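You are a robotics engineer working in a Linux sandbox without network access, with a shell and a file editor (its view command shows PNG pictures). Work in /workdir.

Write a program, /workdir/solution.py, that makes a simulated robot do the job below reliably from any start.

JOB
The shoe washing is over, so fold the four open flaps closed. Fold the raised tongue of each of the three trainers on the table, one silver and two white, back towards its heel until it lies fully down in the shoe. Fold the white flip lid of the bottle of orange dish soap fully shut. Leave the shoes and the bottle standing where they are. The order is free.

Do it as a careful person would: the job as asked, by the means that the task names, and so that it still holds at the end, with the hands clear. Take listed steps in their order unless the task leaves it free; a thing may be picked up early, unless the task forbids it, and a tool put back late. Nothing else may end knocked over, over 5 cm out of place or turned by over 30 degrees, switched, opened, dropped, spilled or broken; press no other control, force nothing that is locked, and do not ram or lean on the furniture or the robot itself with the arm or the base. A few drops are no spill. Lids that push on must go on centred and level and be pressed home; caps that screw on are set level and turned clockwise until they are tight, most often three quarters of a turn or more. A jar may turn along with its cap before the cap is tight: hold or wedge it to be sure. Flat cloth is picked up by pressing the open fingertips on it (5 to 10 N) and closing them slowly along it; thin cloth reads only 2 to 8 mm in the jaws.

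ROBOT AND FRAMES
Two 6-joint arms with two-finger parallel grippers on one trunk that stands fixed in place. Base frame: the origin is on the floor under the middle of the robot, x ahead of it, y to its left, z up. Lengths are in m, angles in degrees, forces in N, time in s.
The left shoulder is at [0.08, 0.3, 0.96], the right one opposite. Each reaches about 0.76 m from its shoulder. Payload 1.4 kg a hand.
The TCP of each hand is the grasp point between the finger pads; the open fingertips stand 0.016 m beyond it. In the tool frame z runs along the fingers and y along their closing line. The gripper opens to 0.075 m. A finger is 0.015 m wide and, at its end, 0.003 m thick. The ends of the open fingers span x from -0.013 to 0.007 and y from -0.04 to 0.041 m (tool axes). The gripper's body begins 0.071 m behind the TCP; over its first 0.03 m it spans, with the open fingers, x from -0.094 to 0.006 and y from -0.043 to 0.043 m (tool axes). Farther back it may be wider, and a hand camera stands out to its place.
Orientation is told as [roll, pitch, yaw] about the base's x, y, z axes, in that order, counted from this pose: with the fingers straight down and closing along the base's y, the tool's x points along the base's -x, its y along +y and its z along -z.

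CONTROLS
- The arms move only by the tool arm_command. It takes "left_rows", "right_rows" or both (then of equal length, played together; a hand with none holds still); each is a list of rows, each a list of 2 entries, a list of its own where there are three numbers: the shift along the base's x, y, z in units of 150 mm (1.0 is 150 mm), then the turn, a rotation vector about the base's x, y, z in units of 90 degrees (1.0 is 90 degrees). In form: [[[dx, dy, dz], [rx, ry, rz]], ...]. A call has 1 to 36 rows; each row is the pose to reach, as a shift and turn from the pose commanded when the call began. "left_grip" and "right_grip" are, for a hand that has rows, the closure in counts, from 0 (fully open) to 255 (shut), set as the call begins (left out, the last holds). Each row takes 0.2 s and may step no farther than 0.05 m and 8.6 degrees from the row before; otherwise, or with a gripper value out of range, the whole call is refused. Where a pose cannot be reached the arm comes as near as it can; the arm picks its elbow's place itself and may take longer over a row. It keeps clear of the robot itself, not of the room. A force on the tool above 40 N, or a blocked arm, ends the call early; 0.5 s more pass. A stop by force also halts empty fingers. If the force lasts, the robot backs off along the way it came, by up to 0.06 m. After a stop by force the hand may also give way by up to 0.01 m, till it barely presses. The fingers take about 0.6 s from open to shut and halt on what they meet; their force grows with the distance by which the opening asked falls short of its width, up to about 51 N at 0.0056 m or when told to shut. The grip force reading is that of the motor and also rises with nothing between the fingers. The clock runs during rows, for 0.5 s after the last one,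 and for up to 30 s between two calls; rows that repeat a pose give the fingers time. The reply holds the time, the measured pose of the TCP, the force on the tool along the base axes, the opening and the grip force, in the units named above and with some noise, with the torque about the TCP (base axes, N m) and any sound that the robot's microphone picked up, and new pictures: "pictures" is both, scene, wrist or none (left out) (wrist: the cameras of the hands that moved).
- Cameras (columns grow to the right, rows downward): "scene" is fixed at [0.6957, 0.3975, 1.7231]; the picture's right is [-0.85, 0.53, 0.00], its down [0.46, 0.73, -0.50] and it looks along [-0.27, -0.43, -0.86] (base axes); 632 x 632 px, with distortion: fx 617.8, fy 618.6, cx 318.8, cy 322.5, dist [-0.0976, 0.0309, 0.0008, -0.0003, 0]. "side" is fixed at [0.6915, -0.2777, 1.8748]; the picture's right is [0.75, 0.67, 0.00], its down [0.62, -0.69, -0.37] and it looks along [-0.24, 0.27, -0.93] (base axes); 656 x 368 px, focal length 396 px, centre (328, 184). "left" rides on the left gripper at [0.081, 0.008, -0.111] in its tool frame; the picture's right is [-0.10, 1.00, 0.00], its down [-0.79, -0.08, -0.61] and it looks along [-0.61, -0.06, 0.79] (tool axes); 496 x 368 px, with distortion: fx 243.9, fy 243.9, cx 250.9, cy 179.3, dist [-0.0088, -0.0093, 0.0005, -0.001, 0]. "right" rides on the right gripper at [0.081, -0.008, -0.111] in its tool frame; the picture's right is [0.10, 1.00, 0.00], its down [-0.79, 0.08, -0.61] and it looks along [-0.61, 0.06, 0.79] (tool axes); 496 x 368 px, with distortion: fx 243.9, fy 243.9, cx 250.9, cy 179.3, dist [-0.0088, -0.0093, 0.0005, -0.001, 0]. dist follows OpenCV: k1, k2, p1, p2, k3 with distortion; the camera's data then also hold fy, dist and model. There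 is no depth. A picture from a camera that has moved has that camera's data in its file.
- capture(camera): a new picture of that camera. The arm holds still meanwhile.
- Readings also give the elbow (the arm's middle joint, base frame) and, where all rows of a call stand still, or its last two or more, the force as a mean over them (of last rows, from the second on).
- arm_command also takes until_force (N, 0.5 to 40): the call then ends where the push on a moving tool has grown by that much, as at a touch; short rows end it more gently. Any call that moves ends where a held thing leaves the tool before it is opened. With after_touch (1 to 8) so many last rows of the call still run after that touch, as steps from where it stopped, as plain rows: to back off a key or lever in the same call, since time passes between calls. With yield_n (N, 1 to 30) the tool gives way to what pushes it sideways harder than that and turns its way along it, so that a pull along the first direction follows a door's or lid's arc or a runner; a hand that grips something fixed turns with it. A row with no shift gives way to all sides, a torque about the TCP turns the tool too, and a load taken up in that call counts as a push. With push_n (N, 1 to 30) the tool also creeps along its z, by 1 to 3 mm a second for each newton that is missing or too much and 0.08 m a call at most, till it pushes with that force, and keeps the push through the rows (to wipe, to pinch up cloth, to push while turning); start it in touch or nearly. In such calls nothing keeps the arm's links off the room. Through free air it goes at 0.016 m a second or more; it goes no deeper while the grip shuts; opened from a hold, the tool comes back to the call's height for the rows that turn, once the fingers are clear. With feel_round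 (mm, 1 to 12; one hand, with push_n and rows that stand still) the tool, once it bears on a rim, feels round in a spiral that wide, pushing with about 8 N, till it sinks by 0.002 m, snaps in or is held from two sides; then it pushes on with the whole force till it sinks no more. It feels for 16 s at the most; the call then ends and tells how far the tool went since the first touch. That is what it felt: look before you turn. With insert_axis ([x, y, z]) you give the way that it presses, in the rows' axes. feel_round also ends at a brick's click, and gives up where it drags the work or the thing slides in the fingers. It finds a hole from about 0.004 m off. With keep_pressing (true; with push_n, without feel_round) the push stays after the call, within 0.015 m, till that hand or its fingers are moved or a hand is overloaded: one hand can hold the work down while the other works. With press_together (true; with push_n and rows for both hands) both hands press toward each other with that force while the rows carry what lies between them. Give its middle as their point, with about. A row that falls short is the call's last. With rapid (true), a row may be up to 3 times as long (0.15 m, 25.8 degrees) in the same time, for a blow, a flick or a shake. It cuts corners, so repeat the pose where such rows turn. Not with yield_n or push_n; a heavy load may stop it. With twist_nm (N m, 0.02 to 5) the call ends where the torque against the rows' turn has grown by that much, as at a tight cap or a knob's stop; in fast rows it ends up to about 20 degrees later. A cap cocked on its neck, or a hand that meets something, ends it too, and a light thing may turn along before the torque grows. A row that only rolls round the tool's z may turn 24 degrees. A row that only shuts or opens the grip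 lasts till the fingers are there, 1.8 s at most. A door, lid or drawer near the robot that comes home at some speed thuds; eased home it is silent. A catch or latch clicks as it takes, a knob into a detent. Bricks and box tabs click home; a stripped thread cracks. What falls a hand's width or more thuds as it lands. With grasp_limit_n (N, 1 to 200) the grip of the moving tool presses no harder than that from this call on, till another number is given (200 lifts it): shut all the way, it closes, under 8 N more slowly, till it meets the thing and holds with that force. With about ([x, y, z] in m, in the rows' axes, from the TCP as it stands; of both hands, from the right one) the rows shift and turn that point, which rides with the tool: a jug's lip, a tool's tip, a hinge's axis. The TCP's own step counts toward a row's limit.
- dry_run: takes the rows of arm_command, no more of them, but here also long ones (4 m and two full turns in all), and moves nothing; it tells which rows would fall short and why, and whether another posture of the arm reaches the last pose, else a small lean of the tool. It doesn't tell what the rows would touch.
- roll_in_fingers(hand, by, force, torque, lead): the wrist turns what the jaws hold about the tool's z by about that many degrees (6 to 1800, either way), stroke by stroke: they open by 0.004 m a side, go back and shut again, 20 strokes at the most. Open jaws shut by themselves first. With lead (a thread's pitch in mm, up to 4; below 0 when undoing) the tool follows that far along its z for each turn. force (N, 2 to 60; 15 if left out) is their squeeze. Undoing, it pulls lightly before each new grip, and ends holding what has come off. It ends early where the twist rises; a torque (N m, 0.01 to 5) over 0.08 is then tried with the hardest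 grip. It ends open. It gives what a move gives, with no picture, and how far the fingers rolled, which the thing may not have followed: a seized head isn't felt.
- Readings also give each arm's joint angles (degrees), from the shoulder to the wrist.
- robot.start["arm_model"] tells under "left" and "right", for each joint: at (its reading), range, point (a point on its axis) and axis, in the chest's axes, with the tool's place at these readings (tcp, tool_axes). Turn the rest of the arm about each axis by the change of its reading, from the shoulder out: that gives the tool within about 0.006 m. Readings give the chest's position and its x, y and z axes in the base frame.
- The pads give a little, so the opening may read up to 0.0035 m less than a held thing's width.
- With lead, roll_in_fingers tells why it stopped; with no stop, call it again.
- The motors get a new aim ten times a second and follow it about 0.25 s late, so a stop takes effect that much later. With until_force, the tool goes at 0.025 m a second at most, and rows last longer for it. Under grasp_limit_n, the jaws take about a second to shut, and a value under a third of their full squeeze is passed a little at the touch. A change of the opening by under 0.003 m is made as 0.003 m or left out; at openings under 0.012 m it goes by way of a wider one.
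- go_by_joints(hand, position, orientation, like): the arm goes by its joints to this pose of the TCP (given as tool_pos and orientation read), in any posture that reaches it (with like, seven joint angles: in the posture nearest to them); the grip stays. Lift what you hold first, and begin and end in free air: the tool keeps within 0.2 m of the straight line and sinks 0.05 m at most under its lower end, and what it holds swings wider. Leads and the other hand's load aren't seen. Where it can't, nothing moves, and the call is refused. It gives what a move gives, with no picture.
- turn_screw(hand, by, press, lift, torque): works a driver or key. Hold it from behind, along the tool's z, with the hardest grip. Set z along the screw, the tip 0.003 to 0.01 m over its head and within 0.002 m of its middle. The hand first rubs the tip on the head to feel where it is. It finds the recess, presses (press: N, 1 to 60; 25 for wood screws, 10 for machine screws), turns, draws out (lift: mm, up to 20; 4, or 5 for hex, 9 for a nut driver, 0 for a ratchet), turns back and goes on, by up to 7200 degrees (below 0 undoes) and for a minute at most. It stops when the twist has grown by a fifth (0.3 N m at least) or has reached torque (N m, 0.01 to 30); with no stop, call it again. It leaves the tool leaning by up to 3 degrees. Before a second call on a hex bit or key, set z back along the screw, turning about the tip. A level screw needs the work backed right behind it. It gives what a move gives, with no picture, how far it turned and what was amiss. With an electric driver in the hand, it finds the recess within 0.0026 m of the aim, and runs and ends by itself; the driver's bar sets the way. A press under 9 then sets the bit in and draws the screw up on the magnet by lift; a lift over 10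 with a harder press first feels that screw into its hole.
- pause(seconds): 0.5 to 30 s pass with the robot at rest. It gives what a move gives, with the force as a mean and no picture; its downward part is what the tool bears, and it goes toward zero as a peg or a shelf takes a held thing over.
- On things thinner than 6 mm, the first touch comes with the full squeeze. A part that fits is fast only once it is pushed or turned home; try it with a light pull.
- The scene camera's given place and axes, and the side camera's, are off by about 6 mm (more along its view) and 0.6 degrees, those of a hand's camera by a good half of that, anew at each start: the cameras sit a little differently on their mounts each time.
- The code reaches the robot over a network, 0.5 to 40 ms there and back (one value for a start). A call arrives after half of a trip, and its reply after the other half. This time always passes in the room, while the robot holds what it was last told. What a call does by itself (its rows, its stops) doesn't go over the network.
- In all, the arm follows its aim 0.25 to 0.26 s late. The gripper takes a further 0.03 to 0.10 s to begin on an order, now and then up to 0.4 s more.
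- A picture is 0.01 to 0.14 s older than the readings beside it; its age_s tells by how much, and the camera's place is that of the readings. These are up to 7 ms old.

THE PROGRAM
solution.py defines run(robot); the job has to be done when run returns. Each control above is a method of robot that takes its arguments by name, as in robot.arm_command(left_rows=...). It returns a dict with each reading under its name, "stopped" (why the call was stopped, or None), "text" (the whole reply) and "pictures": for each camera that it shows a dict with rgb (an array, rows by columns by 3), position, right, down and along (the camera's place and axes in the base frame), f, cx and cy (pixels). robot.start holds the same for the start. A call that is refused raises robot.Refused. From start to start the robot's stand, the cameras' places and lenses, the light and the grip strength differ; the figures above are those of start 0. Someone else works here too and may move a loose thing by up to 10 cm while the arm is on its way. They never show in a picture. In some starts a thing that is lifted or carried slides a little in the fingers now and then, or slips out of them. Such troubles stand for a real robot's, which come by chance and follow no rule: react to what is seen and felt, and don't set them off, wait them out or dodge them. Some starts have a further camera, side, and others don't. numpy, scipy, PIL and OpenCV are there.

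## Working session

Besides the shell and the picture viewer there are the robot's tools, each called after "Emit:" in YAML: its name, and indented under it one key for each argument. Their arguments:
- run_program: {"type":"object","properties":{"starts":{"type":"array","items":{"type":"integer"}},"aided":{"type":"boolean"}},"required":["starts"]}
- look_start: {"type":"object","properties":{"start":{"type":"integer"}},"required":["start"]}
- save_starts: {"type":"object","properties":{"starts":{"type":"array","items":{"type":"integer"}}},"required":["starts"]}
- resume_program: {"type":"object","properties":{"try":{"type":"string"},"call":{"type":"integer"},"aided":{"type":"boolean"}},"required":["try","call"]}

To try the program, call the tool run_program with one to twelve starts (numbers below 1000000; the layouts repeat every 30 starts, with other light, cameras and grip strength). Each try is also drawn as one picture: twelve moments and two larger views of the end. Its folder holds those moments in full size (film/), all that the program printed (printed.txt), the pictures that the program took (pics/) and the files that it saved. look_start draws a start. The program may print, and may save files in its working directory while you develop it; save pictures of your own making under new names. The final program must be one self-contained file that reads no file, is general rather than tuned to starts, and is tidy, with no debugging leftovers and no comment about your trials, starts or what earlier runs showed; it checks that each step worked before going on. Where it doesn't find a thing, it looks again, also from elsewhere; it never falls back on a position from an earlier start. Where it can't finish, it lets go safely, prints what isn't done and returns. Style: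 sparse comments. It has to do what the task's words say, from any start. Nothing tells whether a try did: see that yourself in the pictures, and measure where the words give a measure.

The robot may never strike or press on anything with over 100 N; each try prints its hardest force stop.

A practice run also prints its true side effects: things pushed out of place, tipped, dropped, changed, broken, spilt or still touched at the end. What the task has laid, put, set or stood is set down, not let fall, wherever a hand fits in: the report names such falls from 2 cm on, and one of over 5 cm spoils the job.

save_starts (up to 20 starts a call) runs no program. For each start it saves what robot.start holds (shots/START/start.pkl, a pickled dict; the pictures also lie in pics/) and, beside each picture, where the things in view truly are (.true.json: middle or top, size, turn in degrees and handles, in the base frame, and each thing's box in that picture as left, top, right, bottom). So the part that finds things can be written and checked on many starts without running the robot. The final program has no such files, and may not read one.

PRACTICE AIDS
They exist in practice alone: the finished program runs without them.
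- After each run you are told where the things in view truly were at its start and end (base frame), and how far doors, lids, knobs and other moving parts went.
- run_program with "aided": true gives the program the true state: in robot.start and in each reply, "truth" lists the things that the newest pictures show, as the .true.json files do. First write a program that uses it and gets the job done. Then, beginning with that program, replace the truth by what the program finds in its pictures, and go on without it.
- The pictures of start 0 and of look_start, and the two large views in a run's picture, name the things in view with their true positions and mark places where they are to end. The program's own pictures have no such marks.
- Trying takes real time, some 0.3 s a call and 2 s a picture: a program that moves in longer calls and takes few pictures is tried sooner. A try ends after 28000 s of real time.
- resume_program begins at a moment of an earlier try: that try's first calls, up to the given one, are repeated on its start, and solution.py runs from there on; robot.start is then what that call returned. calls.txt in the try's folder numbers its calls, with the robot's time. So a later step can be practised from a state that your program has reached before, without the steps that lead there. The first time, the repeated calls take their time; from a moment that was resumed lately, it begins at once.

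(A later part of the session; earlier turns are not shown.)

```bash
cd /workdir; wc -l dev/core.py dev/hook.py; cat dev/core.py
```

```text
  650 dev/core.py
   76 dev/hook.py
  726 total
"""Folds down the tongues of three trainers and shuts the flip lid of a soap bottle.

Outline models are fitted to the pictures: roughly in the fixed cameras, then closely in the hand's camera.
"""
import cv2
import numpy as np
from scipy.spatial.transform import Rotation

TABLE = 0.72
UP = np.array([0, 0, 1.0])
# The lowest corner of the shut fingertips, in tool axes.
NOSE = np.array([0.005, 0, 0.015])
JOINT_STIFFNESS = np.array([80, 80, np.inf, 80, 10, 10, 10])

# A pose holds a thing's place at hinge height, its yaw, the camera's tilt error, and the flap's angle and length.
X, Y, Z, YAW, ROLL, PITCH, FLAP, STRETCH = range(8)
# How far off each entry may be: in a fixed camera, at a hand's first look, at its further looks.
ROUGH = np.array([0.01, 0.01, 0.004, 8, 0, 0, 10, 0.03])
FIRST = np.array([0.015, 0.015, 0.015, 4, 3, 3, 8, 0.03])
AGAIN = np.array([0.006, 0.006, 0.006, 2, 0.8, 0.8, 4, 0])

# Half outlines of a trainer from toe to heel, in mm from the foot of its tongue: along, across, up.
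SHOE_RINGS = [
    [(-68, 0, 14), (-62, 24, 11), (-37, 45, 5), (10, 52, 0), (50, 46, 0),
     (85, 43, 0), (125, 48, 0), (161, 40, 0), (184, 21, 1), (191, 0, 1)],
    [(-70, 0, 35), (-62, 23, 33), (-35, 44, 26), (10, 53, 19), (50, 49, 19),
     (85, 44, 23), (125, 44, 28), (157, 34, 33), (177, 17, 34), (184, 0, 34)],
    [(-57, 0, 46), (-48, 20, 45), (-24, 35, 45), (10, 39, 46), (50, 39, 51),
     (85, 39, 55), (125, 41, 55), (155, 32, 59), (169, 17, 60), (174, 0, 60)],
    [(-2, 0, 57), (-2, 12, 57), (-1, 23, 56), (20, 26, 61), (50, 28, 75),
     (76, 34, 89), (118, 38, 75), (147, 29, 94), (160, 15, 96), (163, 0, 95)],
    [(4, 0, 56), (4, 11, 56), (5, 21, 55), (20, 21, 61), (50, 21, 75),
     (76, 25, 88), (118, 26, 74), (142, 24, 93), (150, 11, 95), (152, 0, 94)],
]
# The folded tongue from its foot to its end: one edge and the middle line.
TONGUE_ROWS = [
    [(0, 25, 53), (0, 0, 56)], [(25, 30, 66), (22, 0, 74)], [(49, 35, 82), (45, 0, 90)],
    [(72, 35, 97), (68, 0, 105)], [(81, 34, 106), (82, 0, 113)], [(87, 18, 115), (88, 0, 116)],
]
# Rings of the bottle from its foot up, and of the shut lid: half width, half depth, height.
BOTTLE_RINGS = [(37, 23, 1), (40.5, 26, 5), (41, 26.6, 120), (41.6, 26.6, 195), (39, 26.5, 206),
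                (11, 11, 225), (16, 16, 226), (16, 16, 247.5), (0, 0, 247.5)]
LID_RINGS = [(0, 0, 248), (16, 16, 248), (16, 16, 256), (0, 0, 256)]
# An open finger, and what the shut gripper hides from its camera, in mm along the tool axes.
FINGER_ROWS = [[(6, 40.2, 16), (6, 37.5, 14), (-4, 37.5, 14)], [(6, 44, -7.5), (7, 37.5, -7.5), (-14, 37.5, 3.5)],
               [(6, 51, -26.5), (8, 37.5, -26.5), (-28.5, 37.5, -18.5)]]
GRIPPER_HULLS = [[(7, 5, 19), (7, 10, -8), (-30, 5, -15)], [(7, 10, -8), (7, 26, -50), (7, 30, -70)],
                 [(8, 52, -66), (8, 52, -100)]]
# How each surface counts on the colour cues: dark, like the cloth, orange.
TONES = {"ground": (-1, 1, -1), "sole": (0, -1, 0), "upper": (-0.5, -1, 0), "tongue": (-0.5, -1, 0),
         "opening": (3, 0, 0), "soap": (0, 0, 1.5), "glass": (0, 0, -1), "cap": (0, 0, -1), "bore": (0, 0, 0),
         "lid": (0, 0, 0), "finger": (0.3, 0, 0)}
SEE_THROUGH = ("ground", "glass")


class Model:
    """A triangle mesh made of sheets: rows of points, a tone for each band, and whether they are on the flap."""

    def __init__(self, sheets, hinge=(0, 0, 0), spine=(0, 0), yaws=(), stretches=(1,)):
        self.hinge, self.spine = np.divide(hinge, 1000), np.divide(spine, 1000)
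        self.yaws, self.stretches = yaws, stretches
        corners, tones = [], []
        for rows, bands, on_flap in sheets:
            g = np.dstack([np.divide(rows, 1000), np.full(np.shape(rows)[:2], on_flap)])
            for i, tone in enumerate(bands):
                for j in range(g.shape[1] - 1):
                    corners += [(g[i, j], g[i, j + 1], g[i + 1, j + 1]), (g[i, j], g[i + 1, j + 1], g[i + 1, j])]
                    tones += [tone, tone]
        corners = np.round(np.reshape(corners, (-1, 4)), 6) + 0.0
        self.points, index = np.unique(corners, axis=0, return_inverse=True)
        faces = index.reshape(-1, 3)
        whole = (faces != np.roll(faces, 1, 1)).all(1)
        self.faces, self.tones = faces[whole], np.array(tones)[whole]
        self.colours = np.array([TONES[tone] for tone in self.tones], float)
        self.clear = np.isin(self.tones, SEE_THROUGH)
        sides = {}
        for k, face in enumerate(self.faces):
            if self.tones[k] != "ground":
                for a, b in zip(face, np.roll(face, 1)):
                    sides.setdefault((min(a, b), max(a, b)), []).append(k)
        self.edges = np.array(list(sides))
        self.beside = np.array([(faces[0], faces[-1]) for faces in sides.values()])

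    def place(self, points, poses, view):
        """Where model points appear to the view at each of the poses, as [pose, point, xyz]."""
        poses = np.atleast_2d(poses)
        tilt = Rotation.from_euler("xy", poses[:, ROLL:FLAP], degrees=True)
        turn = (tilt * Rotation.from_euler("z", poses[:, [YAW]], degrees=True)).as_matrix()
        flap = Rotation.from_euler("y", -poses[:, [FLAP]], degrees=True).as_matrix()
        flap[:, :, ::2] *= poses[:, STRETCH, None, None]
        local = points[:, :3] - self.hinge
        local = np.where(points[:, 3:] > 0.5, local @ flap.transpose(0, 2, 1), local) + self.hinge * (1, 1, 0)
        return local @ turn.transpose(0, 2, 1) + (tilt.apply(poses[:, :3] - view.pivot) + view.pivot)[:, None]

    def samples(self, pose, view, count=300, anywhere=False):
        """The visible outlines and surfaces at this pose, as model points with weights on the cue maps."""
        world = self.place(self.points, pose, view)[0]
        pixels = view.project(world)
        rays = (world - view.position)[self.faces]
        facing = np.linalg.det(rays)
        evenly = (np.arange(count) + 0.5) / count

        one, two = self.beside.T
        edges = self.edges[(one == two) | (facing[one] * facing[two] < 0) | (self.tones[one] != self.tones[two])]
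        span = pixels[edges[:, 1]] - pixels[edges[:, 0]]
        reach = np.r_[0, np.cumsum(np.linalg.norm(span, axis=1))]
        k, part = np.divmod(np.interp(evenly * reach[-1], reach, np.arange(len(reach))), 1)
        k, part = k.astype(int), part[:, None]
        outline = self.points[edges[k, 0]] * (1 - part) + self.points[edges[k, 1]] * part
        twice = 2 * np.arctan2(span[k, 0], -span[k, 1])
        weights = np.c_[np.cos(twice), np.sin(twice), np.zeros((count, 3))]

        a, b = (pixels[self.faces[:, i]] - pixels[self.faces[:, 0]] for i in (1, 2))
        area = np.cumsum(abs(a[:, 0] * b[:, 1] - a[:, 1] * b[:, 0]) * self.colours.any(1))
        k = np.searchsorted(area, evenly * area[-1])
        mix = np.random.default_rng(0).dirichlet([1, 1, 1], count)
        points = np.vstack([outline, np.einsum("nc,ncd->nd", mix, self.points[self.faces[k]])])
        weights = np.vstack([weights, np.c_[np.zeros((count, 2)), self.colours[k]]])

        world = self.place(points, pose, view)[0]
        sight = world - view.position
        share = sight @ np.linalg.inv(rays[~self.clear & (abs(facing) > 1e-12)])
        behind = share.sum(2) > 1 + 0.003 / np.linalg.norm(sight, axis=1)
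        seen = ~((share.min(2) > 1e-4) & (behind | np.r_[np.zeros(count, bool), self.clear[k]])).any(0)
        if not anywhere:
            seen &= view.read(view.free, world[None])[0] > 0.5
        for half in slice(count), slice(count, None):
            weights[half] /= max(seen[half].sum(), count / 5)
        return points[seen], weights[seen]

    def overlap(self, poses, other):
        """Whether things at the poses would stand in the one at the other pose."""
        along = np.linspace(*self.spine, 5)[:, None]
        ours, theirs = (p[:, None, :3] + along * heading(p)[:, None] for p in map(np.atleast_2d, (poses, other)))
        return np.linalg.norm((ours[:, :, None] - theirs)[..., :2], axis=3).min((1, 2)) < 0.065


def heading(pose):
    """The level direction in which a flap shuts."""
    yaw = np.radians(pose[..., YAW])
    return np.stack([np.cos(yaw), np.sin(yaw), np.zeros_like(yaw)], -1)


def mirrored(half):
    half = np.array(half, float)
    return np.concatenate([half, half[..., -2::-1, :] * (1, -1, 1)], -2)


def ovals(rings, sides=20):
    turn = np.linspace(0, 2 * np.pi, sides + 1)
    return np.array([np.c_[a * np.cos(turn), b * np.sin(turn), np.full(sides + 1, z)] for a, b, z in rings])


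def shoe_model():
    rings = mirrored(SHOE_RINGS)
    ground = [(rings[0] - (58, 0, 0)) * (a, b, 0) + (58, 0, 0) for a, b in ((1.3, 1.7), (1.08, 1.2))]
    return Model([(ground, ["ground"], 0),
                  ([*rings, rings[-1] * (1, 0, 1)], ["sole", "upper", "upper", "upper", "opening"], 0),
                  (mirrored(TONGUE_ROWS), ["tongue"] * 5, 1)],
                 hinge=(0, 0, 57), spine=(-30, 150), yaws=range(-60, 61, 10), stretches=(1, 1.2))


def bottle_model():
    level = BOTTLE_RINGS[2]
    return Model([(ovals([(75, 60, 0), (48, 33, 0)]), ["ground"], 0),
                  (ovals([level, (0, 0, level[2])]), ["soap"], 0),
                  (ovals(BOTTLE_RINGS), ["soap", "soap", "glass", "glass", "glass", "cap", "cap", "bore"], 0),
                  (ovals(LID_RINGS), ["bore", "lid", "lid"], 1)],
                 hinge=(-19, 0, 248), yaws=range(-180, 180, 30))


SHOE, BOTTLE = shoe_model(), bottle_model()
FINGERS = Model([(np.multiply(FINGER_ROWS, (1, side, 1)), ["finger"] * 2, 0) for side in (1, -1)])


class View:
    """A picture with its camera, as maps of edge direction and colour cues. Its tilt error turns about the pivot."""

    def __init__(self, picture, pivot=0.0, shift=0.0):
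        self.picture, self.pivot = picture, pivot
        self.position = np.add(picture["position"], shift)
        self.axes = np.array([picture["right"], picture["down"], picture["along"]])
        self.rgb = cv2.GaussianBlur(picture["rgb"].astype(np.float32), (0, 0), 0.8)
        self.free = np.ones(self.rgb.shape[:2], np.float32)
        self.maps = {}

    def project(self, points):
        camera = self.picture
        q = ((points - self.position) @ self.axes.T).astype(np.float32)
        depth = np.maximum(q[..., 2], 0.01)
        x, y = q[..., 0] / depth, q[..., 1] / depth
        k1, k2, p1, p2, k3 = map(float, camera.get("dist", np.zeros(5)))
        r = np.minimum(x * x + y * y, 2)
        gain = 1 + r * (k1 + r * (k2 + r * k3))
        u = (x * gain + 2 * p1 * x * y + p2 * (r + 2 * x * x)) * camera["f"] + camera["cx"]
        v = (y * gain + 2 * p2 * x * y + p1 * (r + 2 * y * y)) * camera.get("fy", camera["f"]) + camera["cy"]
        return np.stack([u, v], -1).astype(np.float32)

    def read(self, image, points):
        return cv2.remap(image, self.project(points), None, cv2.INTER_LINEAR)

    def hide(self, points):
        cv2.fillConvexPoly(self.free, cv2.convexHull(self.project(points).astype(np.int32)), 0)

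    def pixels(self, length, pose):
        return length * self.picture["f"] / np.linalg.norm(pose[:3] - self.position)

    def cues(self, blur):
        if not self.maps:
            self.maps[0] = np.dstack([*self.edge_cues(), *self.colour_cues()]) * self.free[..., None]
        if blur not in self.maps:
            gain = np.float32([np.hypot(1, blur)] * 2 + [1] * 3)
            self.maps[blur] = cv2.GaussianBlur(self.maps[0], (0, 0), blur) * gain
        return self.maps[blur]

    def edge_cues(self):
        log = np.log(self.rgb + 20)
        grey = log.mean(2, keepdims=True)
        channels = np.dstack([grey, cv2.GaussianBlur(log - grey, (0, 0), 0.7) * 1.5])
        gx, gy = (cv2.Scharr(channels, -1, *order, scale=1 / 32) for order in ((1, 0), (0, 1)))
        xx, yy, xy = ((a * b).sum(2) for a, b in ((gx, gx), (gy, gy), (gx, gy)))
        slope = np.sqrt(xx + yy) + 1e-6
        ridge = slope / cv2.dilate(slope, np.ones((3, 3)))
        gain = ridge ** 3 / (slope * (slope + 0.025))
        return (xx - yy) * gain, 2 * xy * gain

    def colour_cues(self):
        """Colours are taken relative to the tablecloth, the bluer half of what shows on the table."""
        log = np.log(cv2.GaussianBlur(self.rgb, (0, 0), 0.8) + 5)
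        x, y = np.meshgrid(np.linspace(0.35, 0.8, 60), np.linspace(-0.55, 0.55, 120))
        top = self.read(log * self.free[..., None], np.dstack([x, y, np.full(x.shape, TABLE)])).reshape(-1, 3)
        top = top[top.min(1) > 3.5]
        blue = top[:, 2] - top[:, 0]
        cloth = np.median(top[blue >= np.median(blue)], 0) if len(top) else np.full(3, 5.0)
        r, g, b = np.moveaxis(log - cloth.astype(np.float32), 2, 0)
        dark = np.clip(-(r + g + b) / 3 - 0.4, 0, 0.7) / 0.7
        like_cloth = np.clip(1 - np.hypot(r - b, r + b - 2 * g) / 0.12, -0.5, 0.5)
        orange = np.clip(np.minimum(r - g - 0.1, g - b - 0.1) / 0.15, 0, 1) * (r - g < 0.8) * (1 - dark)
        return dark, like_cloth, orange


def scores(model, view, poses, samples, blur):
    points, weights = samples
    if not len(points):
        return np.zeros(len(np.atleast_2d(poses)))
    return np.einsum("pnc,nc->p", view.read(view.cues(blur), model.place(points, poses, view)), weights)


def rate(model, view, pose):
    return scores(model, view, pose, model.samples(pose, view), 0.7)[0]


def rate_flap(model, view, pose, blur=1.0):
    """How well the flap's own outline lies on edges."""
    points, weights = model.samples(pose, view, 500)
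    own = (points[:, 3] > 0.5) & weights[:, :2].any(1)
    weights = weights[own] / (np.linalg.norm(weights[own], axis=1, keepdims=True) * (own.sum() + 5))
    return scores(model, view, pose, (points[own], weights), blur)[0]


def refine(model, view, pose, guess, spread, widths):
    """Draws the outline onto the edges within each width of it, by Gauss-Newton steps."""
    steps = np.array([1e-3] * 3 + [0.5] * 4 + [0.01])
    for width in widths:
        points, weights = model.samples(pose, view)
        outline = weights[:, :2].any(1)
        if outline.sum() < 20:
            break
        twice = np.arctan2(weights[outline, 1], weights[outline, 0])
        normal, direction = (np.c_[np.cos(angle), np.sin(angle)] for angle in (twice / 2, twice))
        offsets = np.arange(-2.5 * width, 2.5 * width + 0.1, 0.5)
        for _ in range(4):
            pixels = view.project(model.place(points[outline], np.vstack([pose, pose + np.diag(steps)]), view))
            slope = np.einsum("pnc,nc->np", pixels[1:] - pixels[0], normal) / steps * spread
            across = np.float32(pixels[0][:, None] + offsets[:, None] * normal[:, None])
            edge = np.einsum("nsc,nc->ns", cv2.remap(view.cues(0), across, None, cv2.INTER_LINEAR)[..., :2], direction)
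            edge = np.clip(edge, 0, 1) ** 2 * np.exp(-0.5 * (offsets / width) ** 2)
            mass = edge.sum(1) + 1e-9
            pull = slope.T * mass / (mass + 0.3) * 0.3 / width ** 2
< truncated lines 284-344 >
...p.linspace(-1.0, 1.0, 21) + facing
    around = np.sort(around[np.argsort(-np.cos(around))[:10]])
    around, height = np.meshgrid(around, np.linspace(0.242, 0.254, 25))
    points = np.c_[0.016 * np.cos(around.ravel()), 0.016 * np.sin(around.ravel()), height.ravel(), np.zeros(height.size)]
    grey = view.read(view.rgb.mean(2), BOTTLE.place(points, pose, view)).reshape(height.shape)
    return 1 - np.median(grey[4:-4].min(0) / np.minimum(grey[:6].max(0), grey[-6:].max(0)))


class Setback(Exception):
    """A step didn't work, so the thing has to be found and tried anew."""


def leaning(lean, yaw=0.0):
    """The tool's turn with the fingers leaning forward from straight down by so many degrees."""
    return Rotation.from_euler("yz", [180 - lean, yaw], degrees=True)


def gateway(point):
    """The place above the table's near edge from which a point is approached."""
    return np.array([0.31, point[Y], TABLE + 0.32])


class Arm:
    """One arm, steered by the tip of its shut fingers. A tool pose is the TCP's place and the tool's turn."""

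    def __init__(self, robot, hand):
        self.robot, self.hand = robot, hand
        self.side = 1 if hand == "left" else -1
        self.reply = robot.start
        self.aim = self.reading()
        self.trail = np.zeros(3), Rotation.identity()
        self.clicked = False
        self.mount = self.measure_mount(robot.start["pictures"][hand])

    def reading(self):
        turn = Rotation.from_euler("xyz", self.reply[f"{self.hand}_orientation"], degrees=True)
        return np.array(self.reply[f"{self.hand}_tool_pos"]), turn * leaning(0)

    def nose(self):
        place, turn = self.reading()
        return place + turn.apply(NOSE)

    def aimed_nose(self):
        return self.aim[0] + self.aim[1].apply(NOSE)

    def measure_mount(self, picture):
        """How far the camera sits from its given place, in tool axes, judged by the open fingers."""
        place, turn = self.reading()
        axes = turn.inv().as_matrix()
        in_tool = {name: axes @ picture[name] for name in ("right", "down", "along")}
        view = View({**picture, **in_tool, "position": axes @ (picture["position"] - place)})
        pose, value = fit(FINGERS, view, np.eye(8)[STRETCH], np.r_[[0.004] * 3, np.zeros(5)])
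        return -pose[:3] if value > 0.15 else np.zeros(3)

    def view(self):
        picture = self.robot.capture(camera=self.hand)["pictures"][self.hand]
        place, turn = self.reading()
        view = View(picture, self.nose(), turn.apply(self.mount))
        for half in GRIPPER_HULLS:
            view.hide(place + turn.apply(np.vstack([half, np.multiply(half, (1, -1, 1))]) / 1000))
        return view

    def rows(self, poses):
        start, facing = self.aim
        rows = [[((place - start) / 0.15).tolist(), ((turn * facing.inv()).as_rotvec(degrees=True) / 90).tolist()]
                for place, turn in poses]
        return {f"{self.hand}_rows": rows}

    def reaches(self, points, turn):
        reply = self.robot.dry_run(**self.rows([(point - turn.apply(NOSE), turn) for point in points]))
        return "fall short" not in reply["text"]

    def follow(self, poses, step):
        path = [self.aim]
        for place, turn in poses:
            start, facing = path[-1]
            swing = (turn * facing.inv()).as_rotvec(degrees=True)
            count = max(1, int(np.ceil(max(np.linalg.norm(place - start) / step, np.linalg.norm(swing) / 7))))
            path += [(start + (place - start) * k, Rotation.from_rotvec(swing * k, degrees=True) * facing)
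                     for k in np.arange(1, count + 1) / count]
        for first in range(1, len(path), 36):
            batch = path[first:first + 36]
            self.reply = self.robot.arm_command(**self.rows(batch), **{f"{self.hand}_grip": 255})
            self.clicked |= "click" in str(self.reply.get("heard"))
            self.aim = batch[-1]
            if self.reply["stopped"]:
                self.aim = self.reading()
                raise Setback(f"the {self.hand} arm was stopped")
            if "out of reach" in self.reply["text"] and np.linalg.norm(self.aimed_nose() - self.nose()) > 0.04:
                self.aim = self.reading()
                raise Setback(f"the {self.hand} arm fell short")

    def move(self, points, turn=None, step=0.03):
        turn = self.aim[1] if turn is None else turn
        self.follow([(point - turn.apply(NOSE), turn) for point in points], step)

    def steer(self, points, step=0.01):
        """As move, allowing for how far the arm trails its aim."""
        trail = self.aimed_nose() - self.nose()
        self.move([point + trail for point in points], step=step)

    def settle(self, point, within=0.0015):
        for _ in range(5):
            if np.linalg.norm(point - self.nose()) < within:
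                break
            self.steer([point])

    def lower(self, point, leeway, step):
        """Feels straight down till the fingertip bears on something, within the leeway of the point's height."""
        place, turn = self.reading()
        self.trail = self.aim[0] - place, self.aim[1] * turn.inv()
        free = self.nose()[Z] - self.aimed_nose()[Z]
        while self.nose()[Z] > point[Z] - leeway:
            self.move([self.aimed_nose() + np.r_[0.7 * (point - self.nose())[:2], -step]], step=0.004)
            held = self.nose()[Z] - self.aimed_nose()[Z] - free
            if held > 2.5 * step and self.nose()[Z] < point[Z] + leeway / 2 or held > 0.02:
                return
        raise Setback("nothing was felt under the fingertip")

    def kinematics(self, angles):
        """The tool pose in the chest's axes at these joint angles, and each joint's axis and a point on it."""
        model = self.robot.start["arm_model"][self.hand]
        turn, shift, axes, points = Rotation.identity(), np.zeros(3), [], []
        for axis, point, at, angle in zip(model["axis"], model["point"], model["at"], angles):
            axes.append(turn.apply(axis))
            points.append(turn.apply(point) + shift)
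            turn = turn * Rotation.from_rotvec(np.multiply(axis, angle - at), degrees=True)
            shift = points[-1] - turn.apply(point)
        return turn.apply(model["tcp"]) + shift, turn, np.array(axes), np.array(points)

    def press(self, force, tilt):
        """Pushes straight down and eases off again. The aim leads each soft joint by its share of the load."""
        place, turn = self.reading()
        angles = np.array(self.reply[f"{self.hand}_joint angles"])
        tcp, rest, axes, points = self.kinematics(angles)
        # The wrist's levers are those of the hand as it truly stands, tilt error included.
        down = np.array([-UP] * 4 + [Rotation.from_euler("xy", tilt, degrees=True).apply(-UP)] * 3)
        give = np.degrees((np.cross(axes, tcp + turn.apply(NOSE) - points) * down).sum(1) / JOINT_STIFFNESS)
        ramp = [*np.linspace(2, force, force // 2), *[force] * 4, *np.linspace(force, 0, force // 4 + 2)[1:]]
        loaded = [self.kinematics(angles + give * load)[:2] for load in ramp]
        place, turn = place + self.trail[0], self.trail[1] * turn
        self.follow([(place + led - tcp, bent * rest.inv() * turn) for led, bent in loaded], 0.05)

    def park(self):
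        """Lifts the hand and draws it back to beside the table's near edge."""
        for _ in range(3):
            try:
                lifted = self.nose() + (0, 0, 0.04)
                self.move([np.r_[lifted[:2], max(lifted[Z], TABLE + 0.2)]], step=0.02)
                self.move([gateway(lifted), gateway([0, 0.48 * self.side])], leaning(36))
                return
            except Setback:
                continue


class Job:
    def __init__(self, robot):
        self.robot = robot
        self.arms = [Arm(robot, "left"), Arm(robot, "right")]

    def fixed_views(self):
        names = [name for name in ("scene", "side") if name in self.robot.start["pictures"]]
        return [View(self.robot.capture(camera=name)["pictures"][name]) for name in names]

    def viewpoints(self, near):
        """The fixed cameras' views, then the hands' from above the table's near edge."""
        yield self.fixed_views(), ROUGH
        for y in [0.2, -0.2, 0.4, -0.4, 0.05] if near is None else [near[Y] + 0.08, near[Y] - 0.08]:
            arm = self.arms[int(y < 0)]
            try:
                arm.move([gateway([0, y])], leaning(15))
                views = [arm.view()]
            except Setback:
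                views = []
            arm.park()
            yield views, FIRST

    def spot(self, model, views, spread, count, near, others):
        found = [fit_any_flap(model, view, guess, spread, 2) for view in views
                 for guess in search(model, view, count + 1, near)]
        return [(pose, value) for pose, value in found
                if value > 0.5 and not any(model.overlap(pose, other)[0] for other in others)]

    def find(self, model, count=1, near=None, others=()):
        """The poses of up to so many things, looking from further places while some are missing."""
        sightings, poses = [], []
        for views, spread in self.viewpoints(near):
            sightings += self.spot(model, views, spread, count, near, others)
            poses = []
            for pose, _ in sorted(sightings, key=lambda sighting: -sighting[1]):
                if not any(model.overlap(pose, kept)[0] for kept in poses):
                    poses.append(np.r_[pose[:ROLL], 0, 0, pose[FLAP:]])
            if len(poses) >= count:
                break
        return poses[:count]

    def approach(self, model, pose, others, lookout, farthest, leans):
        """Brings a hand to the lookout in a posture that reaches all the work, and sees that the thing is still there."""
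        arms = sorted(self.arms, key=lambda arm: -arm.side * pose[Y])
        choices = ((arm, leaning(lean, yaw * arm.side)) for arm in arms for yaw in (0, -25, 25) for lean in leans)
        for arm, turn in choices:
            if arm.reaches([gateway(lookout), lookout, farthest], turn):
                break
        else:
            raise Setback("it is out of reach")
        arm.move([gateway(lookout), lookout], turn)
        seen = self.spot(model, self.fixed_views(), ROUGH, 1, pose, others)
        if seen and np.linalg.norm((max(seen, key=lambda sighting: sighting[1])[0] - pose)[:2]) > 0.035:
            raise Setback("it was moved")
        return arm

    def sight(self, arm, model, guess, spread, fitter=fit, least=0.2):
        view = arm.view()
        pose, value = fitter(model, view, guess, spread, 6)
        if value < least:
            raise Setback("the hand's camera didn't show it where expected")
        return pose, view

    def fold_tongue(self, pose, others):
        def at(along, up):
            return pose[:3] + along * heading(pose) + up * UP

        arm = self.approach(SHOE, pose, others, at(-0.16, 0.08), at(0.095, 0.07), (50, 60, 70, 78))
        pose, _ = self.sight(arm, SHOE, pose, FIRST, fit_any_flap)
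        lookout = arm.aimed_nose()
        arc = [at(0.085 * np.cos(a), 0.085 * np.sin(a)) for a in np.radians([125, 105, 85, 70])]
        arm.steer([at(-0.11, 0.07), *arc, at(0.064, 0.07)])
        arm.lower(at(0.066, 0.047), 0.03, 0.005)
        arm.press(8, pose[ROLL:FLAP])
        arm.move([arm.nose() + 0.04 * UP, at(-0.02, 0.11), lookout], step=0.02)
        pose[FLAP] = 0
        pose, _ = self.sight(arm, SHOE, pose, AGAIN, fit_any_flap)
        if pose[FLAP] > 12:
            raise Setback("the tongue still stands up")

    def shut_lid(self, pose, others):
        def at(along, up, back=0.0, aside=0.0):
            return pose[:3] + along * heading(pose) + (-back, aside, up)

        arm = self.approach(BOTTLE, pose, others, at(0, 0.11, 0.15, 0.07), at(0, 0.035, -0.015), (36, 43, 50, 58, 66))
        pose[FLAP:] = 80, 1
        pose, _ = self.sight(arm, BOTTLE, pose, FIRST * [1, 1, 1, 2, 1, 1, 1, 0], fit_any_flap, 0.3)
        arm.steer([at(0, 0.06, 0.05, 0.05)], 0.02)
        pose, _ = self.sight(arm, BOTTLE, pose, AGAIN, fit_any_flap)
        arm.clicked = False
        if pose[FLAP] > 12:
            arm.steer([at(-0.054, 0.06), at(-0.054, 0.026)], 0.02)
            pose, _ = self.sight(arm, BOTTLE, pose, AGAIN)
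            arm.settle(at(-0.054, 0.024))
            arm.steer([at(-0.009, 0.024), at(0.001, 0.02)], 0.004)
            arm.lower(at(0.001, 0.01), 0.01, 0.003)
            arm.move([arm.nose() + 0.025 * UP], step=0.01)
            pose[FLAP] = 6
        arm.steer([at(0.011, 0.035)])
        pose, _ = self.sight(arm, BOTTLE, pose, AGAIN, fit_any_flap)
        if pose[FLAP] > 15:
            raise Setback("the lid didn't fold over")
        for force in range(12, 37, 4):
            if np.linalg.norm(arm.nose() - at(0.011, 0.011)) > 0.004:
                arm.move([arm.nose() + 0.012 * UP], step=0.01)
                arm.settle(at(0.011, 0.022))
                arm.lower(at(0.011, 0.011), 0.01, 0.003)
            if not arm.clicked:
                arm.press(force, pose[ROLL:FLAP])
            if arm.clicked:
                break
        arm.move([arm.nose() + 0.025 * UP], step=0.01)
        arm.steer([at(0, 0.04, 0.01)], 0.02)
        pose[FLAP] = 2
        pose, view = self.sight(arm, BOTTLE, pose, AGAIN, least=0.15)
        if pose[FLAP] > 12 or lid_gap(view, pose) > 0.2:
            raise Setback("the lid hasn't snapped home")

    def close(self, model, pose, others):
        """Shuts one flap, in a few tries. Gives the thing's last pose and what is still amiss, if anything."""
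        amiss = None
        for _ in range(5):
            seen = self.find(model, near=pose, others=others) or self.find(model, others=others)
            if not seen:
                return pose, "it can't be found any more"
            pose, amiss = seen[0], None
            try:
                (self.fold_tongue if model is SHOE else self.shut_lid)(pose.copy(), others)
            except Setback as setback:
                amiss = str(setback)
            self.park()
            if amiss is None:
                break
        return pose, amiss

    def park(self):
        for arm in self.arms:
            if np.linalg.norm(arm.nose() - gateway([0, 0.48 * arm.side])) > 0.04:
                arm.park()

    def do(self):
        self.park()
        left_over = []
        for model, name, count in (SHOE, "trainer's tongue", 3), (BOTTLE, "bottle's lid", 1):
            poses = self.find(model, count)
            left_over += [f"a {name}: not found"] * (count - len(poses))
            for k in range(len(poses)):
                poses[k], amiss = self.close(model, poses[k], poses[:k] + poses[k + 1:])
                if amiss:
                    left_over.append(f"the {name} at y = {poses[k][Y]:.2f}: {amiss}")
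        return left_over


def run(robot):
    left_over = Job(robot).do()
    print("Not done: " + "; ".join(left_over) if left_over else "All four flaps are shut.")
```

```bash
cd /workdir; cat dev/hook.py; cat dev/build.sh; ls runs | tail -20
```

```text
# ---- development hook
import pickle,time,traceback
_LOG=[];_T={};_TXT=[];_run=run
def _say(*a): _TXT.append(' '.join(str(x) for x in a))
def _f(p): return '[%s]'%' '.join(['%.0f'%(x*1000) for x in p[:3]]+['%.1f'%x for x in p[3:7]]+['%.2f'%x for x in p[7:]])
class _R:
    def __init__(s,r):
        s.r=r;s.start=dict(r.start);s.Refused=r.Refused;s.t=0
        s.start['pictures']={k:v for k,v in r.start['pictures'].items() if k not in _DROP}
        s.note(r.start)
    def note(s,rep):
        for x in rep.get('truth') or []:
            o=_T.get(x['name'])
            if o and 'size' in x and np.linalg.norm(np.subtract(x['centre'],o['centre']))>.004: _say('MOVED',x['name'],o['centre'],x['centre'],o['yaw'],x['yaw'])
            _T[x['name']]=x
        s.t=rep.get('time_s',s.t)
        if rep.get('stopped') or 'short' in rep.get('text','') or rep.get('heard'): _say('  REPLY',rep.get('stopped'),rep.get('heard'),[l[:200] for l in rep['text'].split('\n') if 'short' in l])
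        return rep
    def __getattr__(s,n): return lambda **k:s.note(getattr(s.r,n)(**k))
_DROP=();_LID_ONLY=False
def _wrap(cls,name,after):
    f=getattr(cls,name)
    def g(s,*a,**k):
        try: r=f(s,*a,**k)
        except Setback as e:
            if name in('fold_tongue','shut_lid'): _say('SETBACK',name,e)
            raise
        after(s,r,*a,**k);return r
    setattr(cls,name,g)
def _near(pose,model):
    c=[t for n,t in _T.items() if 'pivot' in t and ('lid' in n)==(model is BOTTLE)]
    return min(c,key=lambda t:np.linalg.norm(t['pivot']-pose[:3])) if c else None
def _sight(s,arm,model,guess,spread,fitter=fit,least=0.2):
    v=arm.view();t0=time.process_time();pose,value=fitter(model,v,guess,spread,6);t=_near(pose,model)
    _LOG.append(dict(kind='sight',model='S' if model is SHOE else 'B',pic=v.picture,pivot=v.pivot,shift=v.position-v.picture['position'],free=v.free.astype('u1'),guess=guess.copy(),spread=spread,pose=pose.copy(),value=value,fitter=fitter.__name__,truth=t))
    _say('sight',len(_LOG)-1,arm.hand[0],_f(pose),'d',_f(pose-guess),'v%.2f'%value,'true',t and t['now'],'t%.0f'%s.robot.t,'gap %.2f'%lid_gap(v,pose) if model is BOTTLE else '')
    if value<least: raise Setback("the hand's camera didn't show it where expected")
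    return pose,v
if hasattr(Job,'sight'): Job.sight=_sight
def _spot(s,r,model,views,spread,count,near,others):
    _LOG.append(dict(kind='spot',model='S' if model is SHOE else 'B',pics=[v.picture for v in views],near=near,found=r,truth=dict(_T)))
    _say('spot',len(_LOG)-1,*['%s %.2f'%(_f(p),v) for p,v in sorted(r,key=lambda x:-x[1])[:2*count]])
_wrap(Job,'spot',_spot)
_mm=lambda v:np.round(np.array(v)*1000,1).tolist()
_H=[]
_wrap(Arm,'follow',lambda s,*a:_H.append((s.nose(),s.aimed_nose())))
_lo=Arm.lower
def _lower(s,point,*a):
    n=len(_H)-1
    try: _lo(s,point,*a)
    finally: _say('  lower: nose-point',_mm((s.nose()-point)),'lag',_mm(s.nose()-s.aimed_nose()),'z/lag',*['%.0f/%.0f'%((p-point)[2]*1000,(p-q)[2]*1000) for p,q in _H[n:]])
Arm.lower=_lower
_se=Arm.settle
def _settle(s,point,*a):
    n=len(_H)-1;_se(s,point,*a);_say('  settle',*['%s/%s'%(np.round((p-point)*1000).astype(int).tolist(),np.round((q-point)*1000).astype(int).tolist()) for p,q in _H[n:]])
Arm.settle=_settle
_pr=Arm.press
def _press(s,f,t):
    p=s.nose()
    try: _pr(s,f,t)
    finally: _say('  press',f,'tilt',np.round(t,1),'crept',_mm(s.nose()-p),s.clicked)
Arm.press=_press
_wrap(Arm,'measure_mount',lambda s,r,p:_say('mount',_mm(r)))
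_wrap(Job,'approach',lambda s,r,*a:_say('posture',r.hand,np.round(r.aim[1].apply(UP),2)))
_wrap(Job,'fold_tongue',lambda *a:0);_wrap(Job,'shut_lid',lambda *a:0)
if _LID_ONLY:
    def _do(s):
        s.park();p=s.find(BOTTLE);return [str(s.close(BOTTLE,p[0],[])[1])]
    Job.do=_do
def run(robot):
    r=_R(robot)
    try: _run(r)
    except Exception: print(traceback.format_exc()[-900:])
    open('log.txt','w').write('\n'.join(_TXT)+'\n');pickle.dump(_LOG,open('log.pkl','wb'))
    print('t%.0f cpu%.0f'%(r.t,time.process_time()),[l for l in _TXT if l.startswith(('SETBACK','MOVED'))],[l.split()[1] for l in _TXT if l.startswith('  press') and l.endswith('True')])
#!/bin/bash
# build.sh [lid] [noside]
cd /workdir/dev; cat core.py hook.py > ../solution.py
for a in "$@"; do
 [ $a = lid ] && sed -i 's/_LID_ONLY=False/_LID_ONLY=True/' ../solution.py
 [ $a = noside ] && sed -i "s/_DROP=()/_DROP=('side',)/" ../solution.py
 [ $a = nofixed ] && sed -i "s/_DROP=()/_DROP=('side','scene')/" ../solution.py
done; python3 -m py_compile ../solution.py; rm -rf ../__pycache__
006_start3
007_start3
008_start3
009_start0
009_start1
009_start2
009_start4
010_start10
011_start1
012_start1
013_start2
013_start23
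013_start28
013_start3
014_start15
014_start2
014_start23
014_start5
014_start6
014_start7
```

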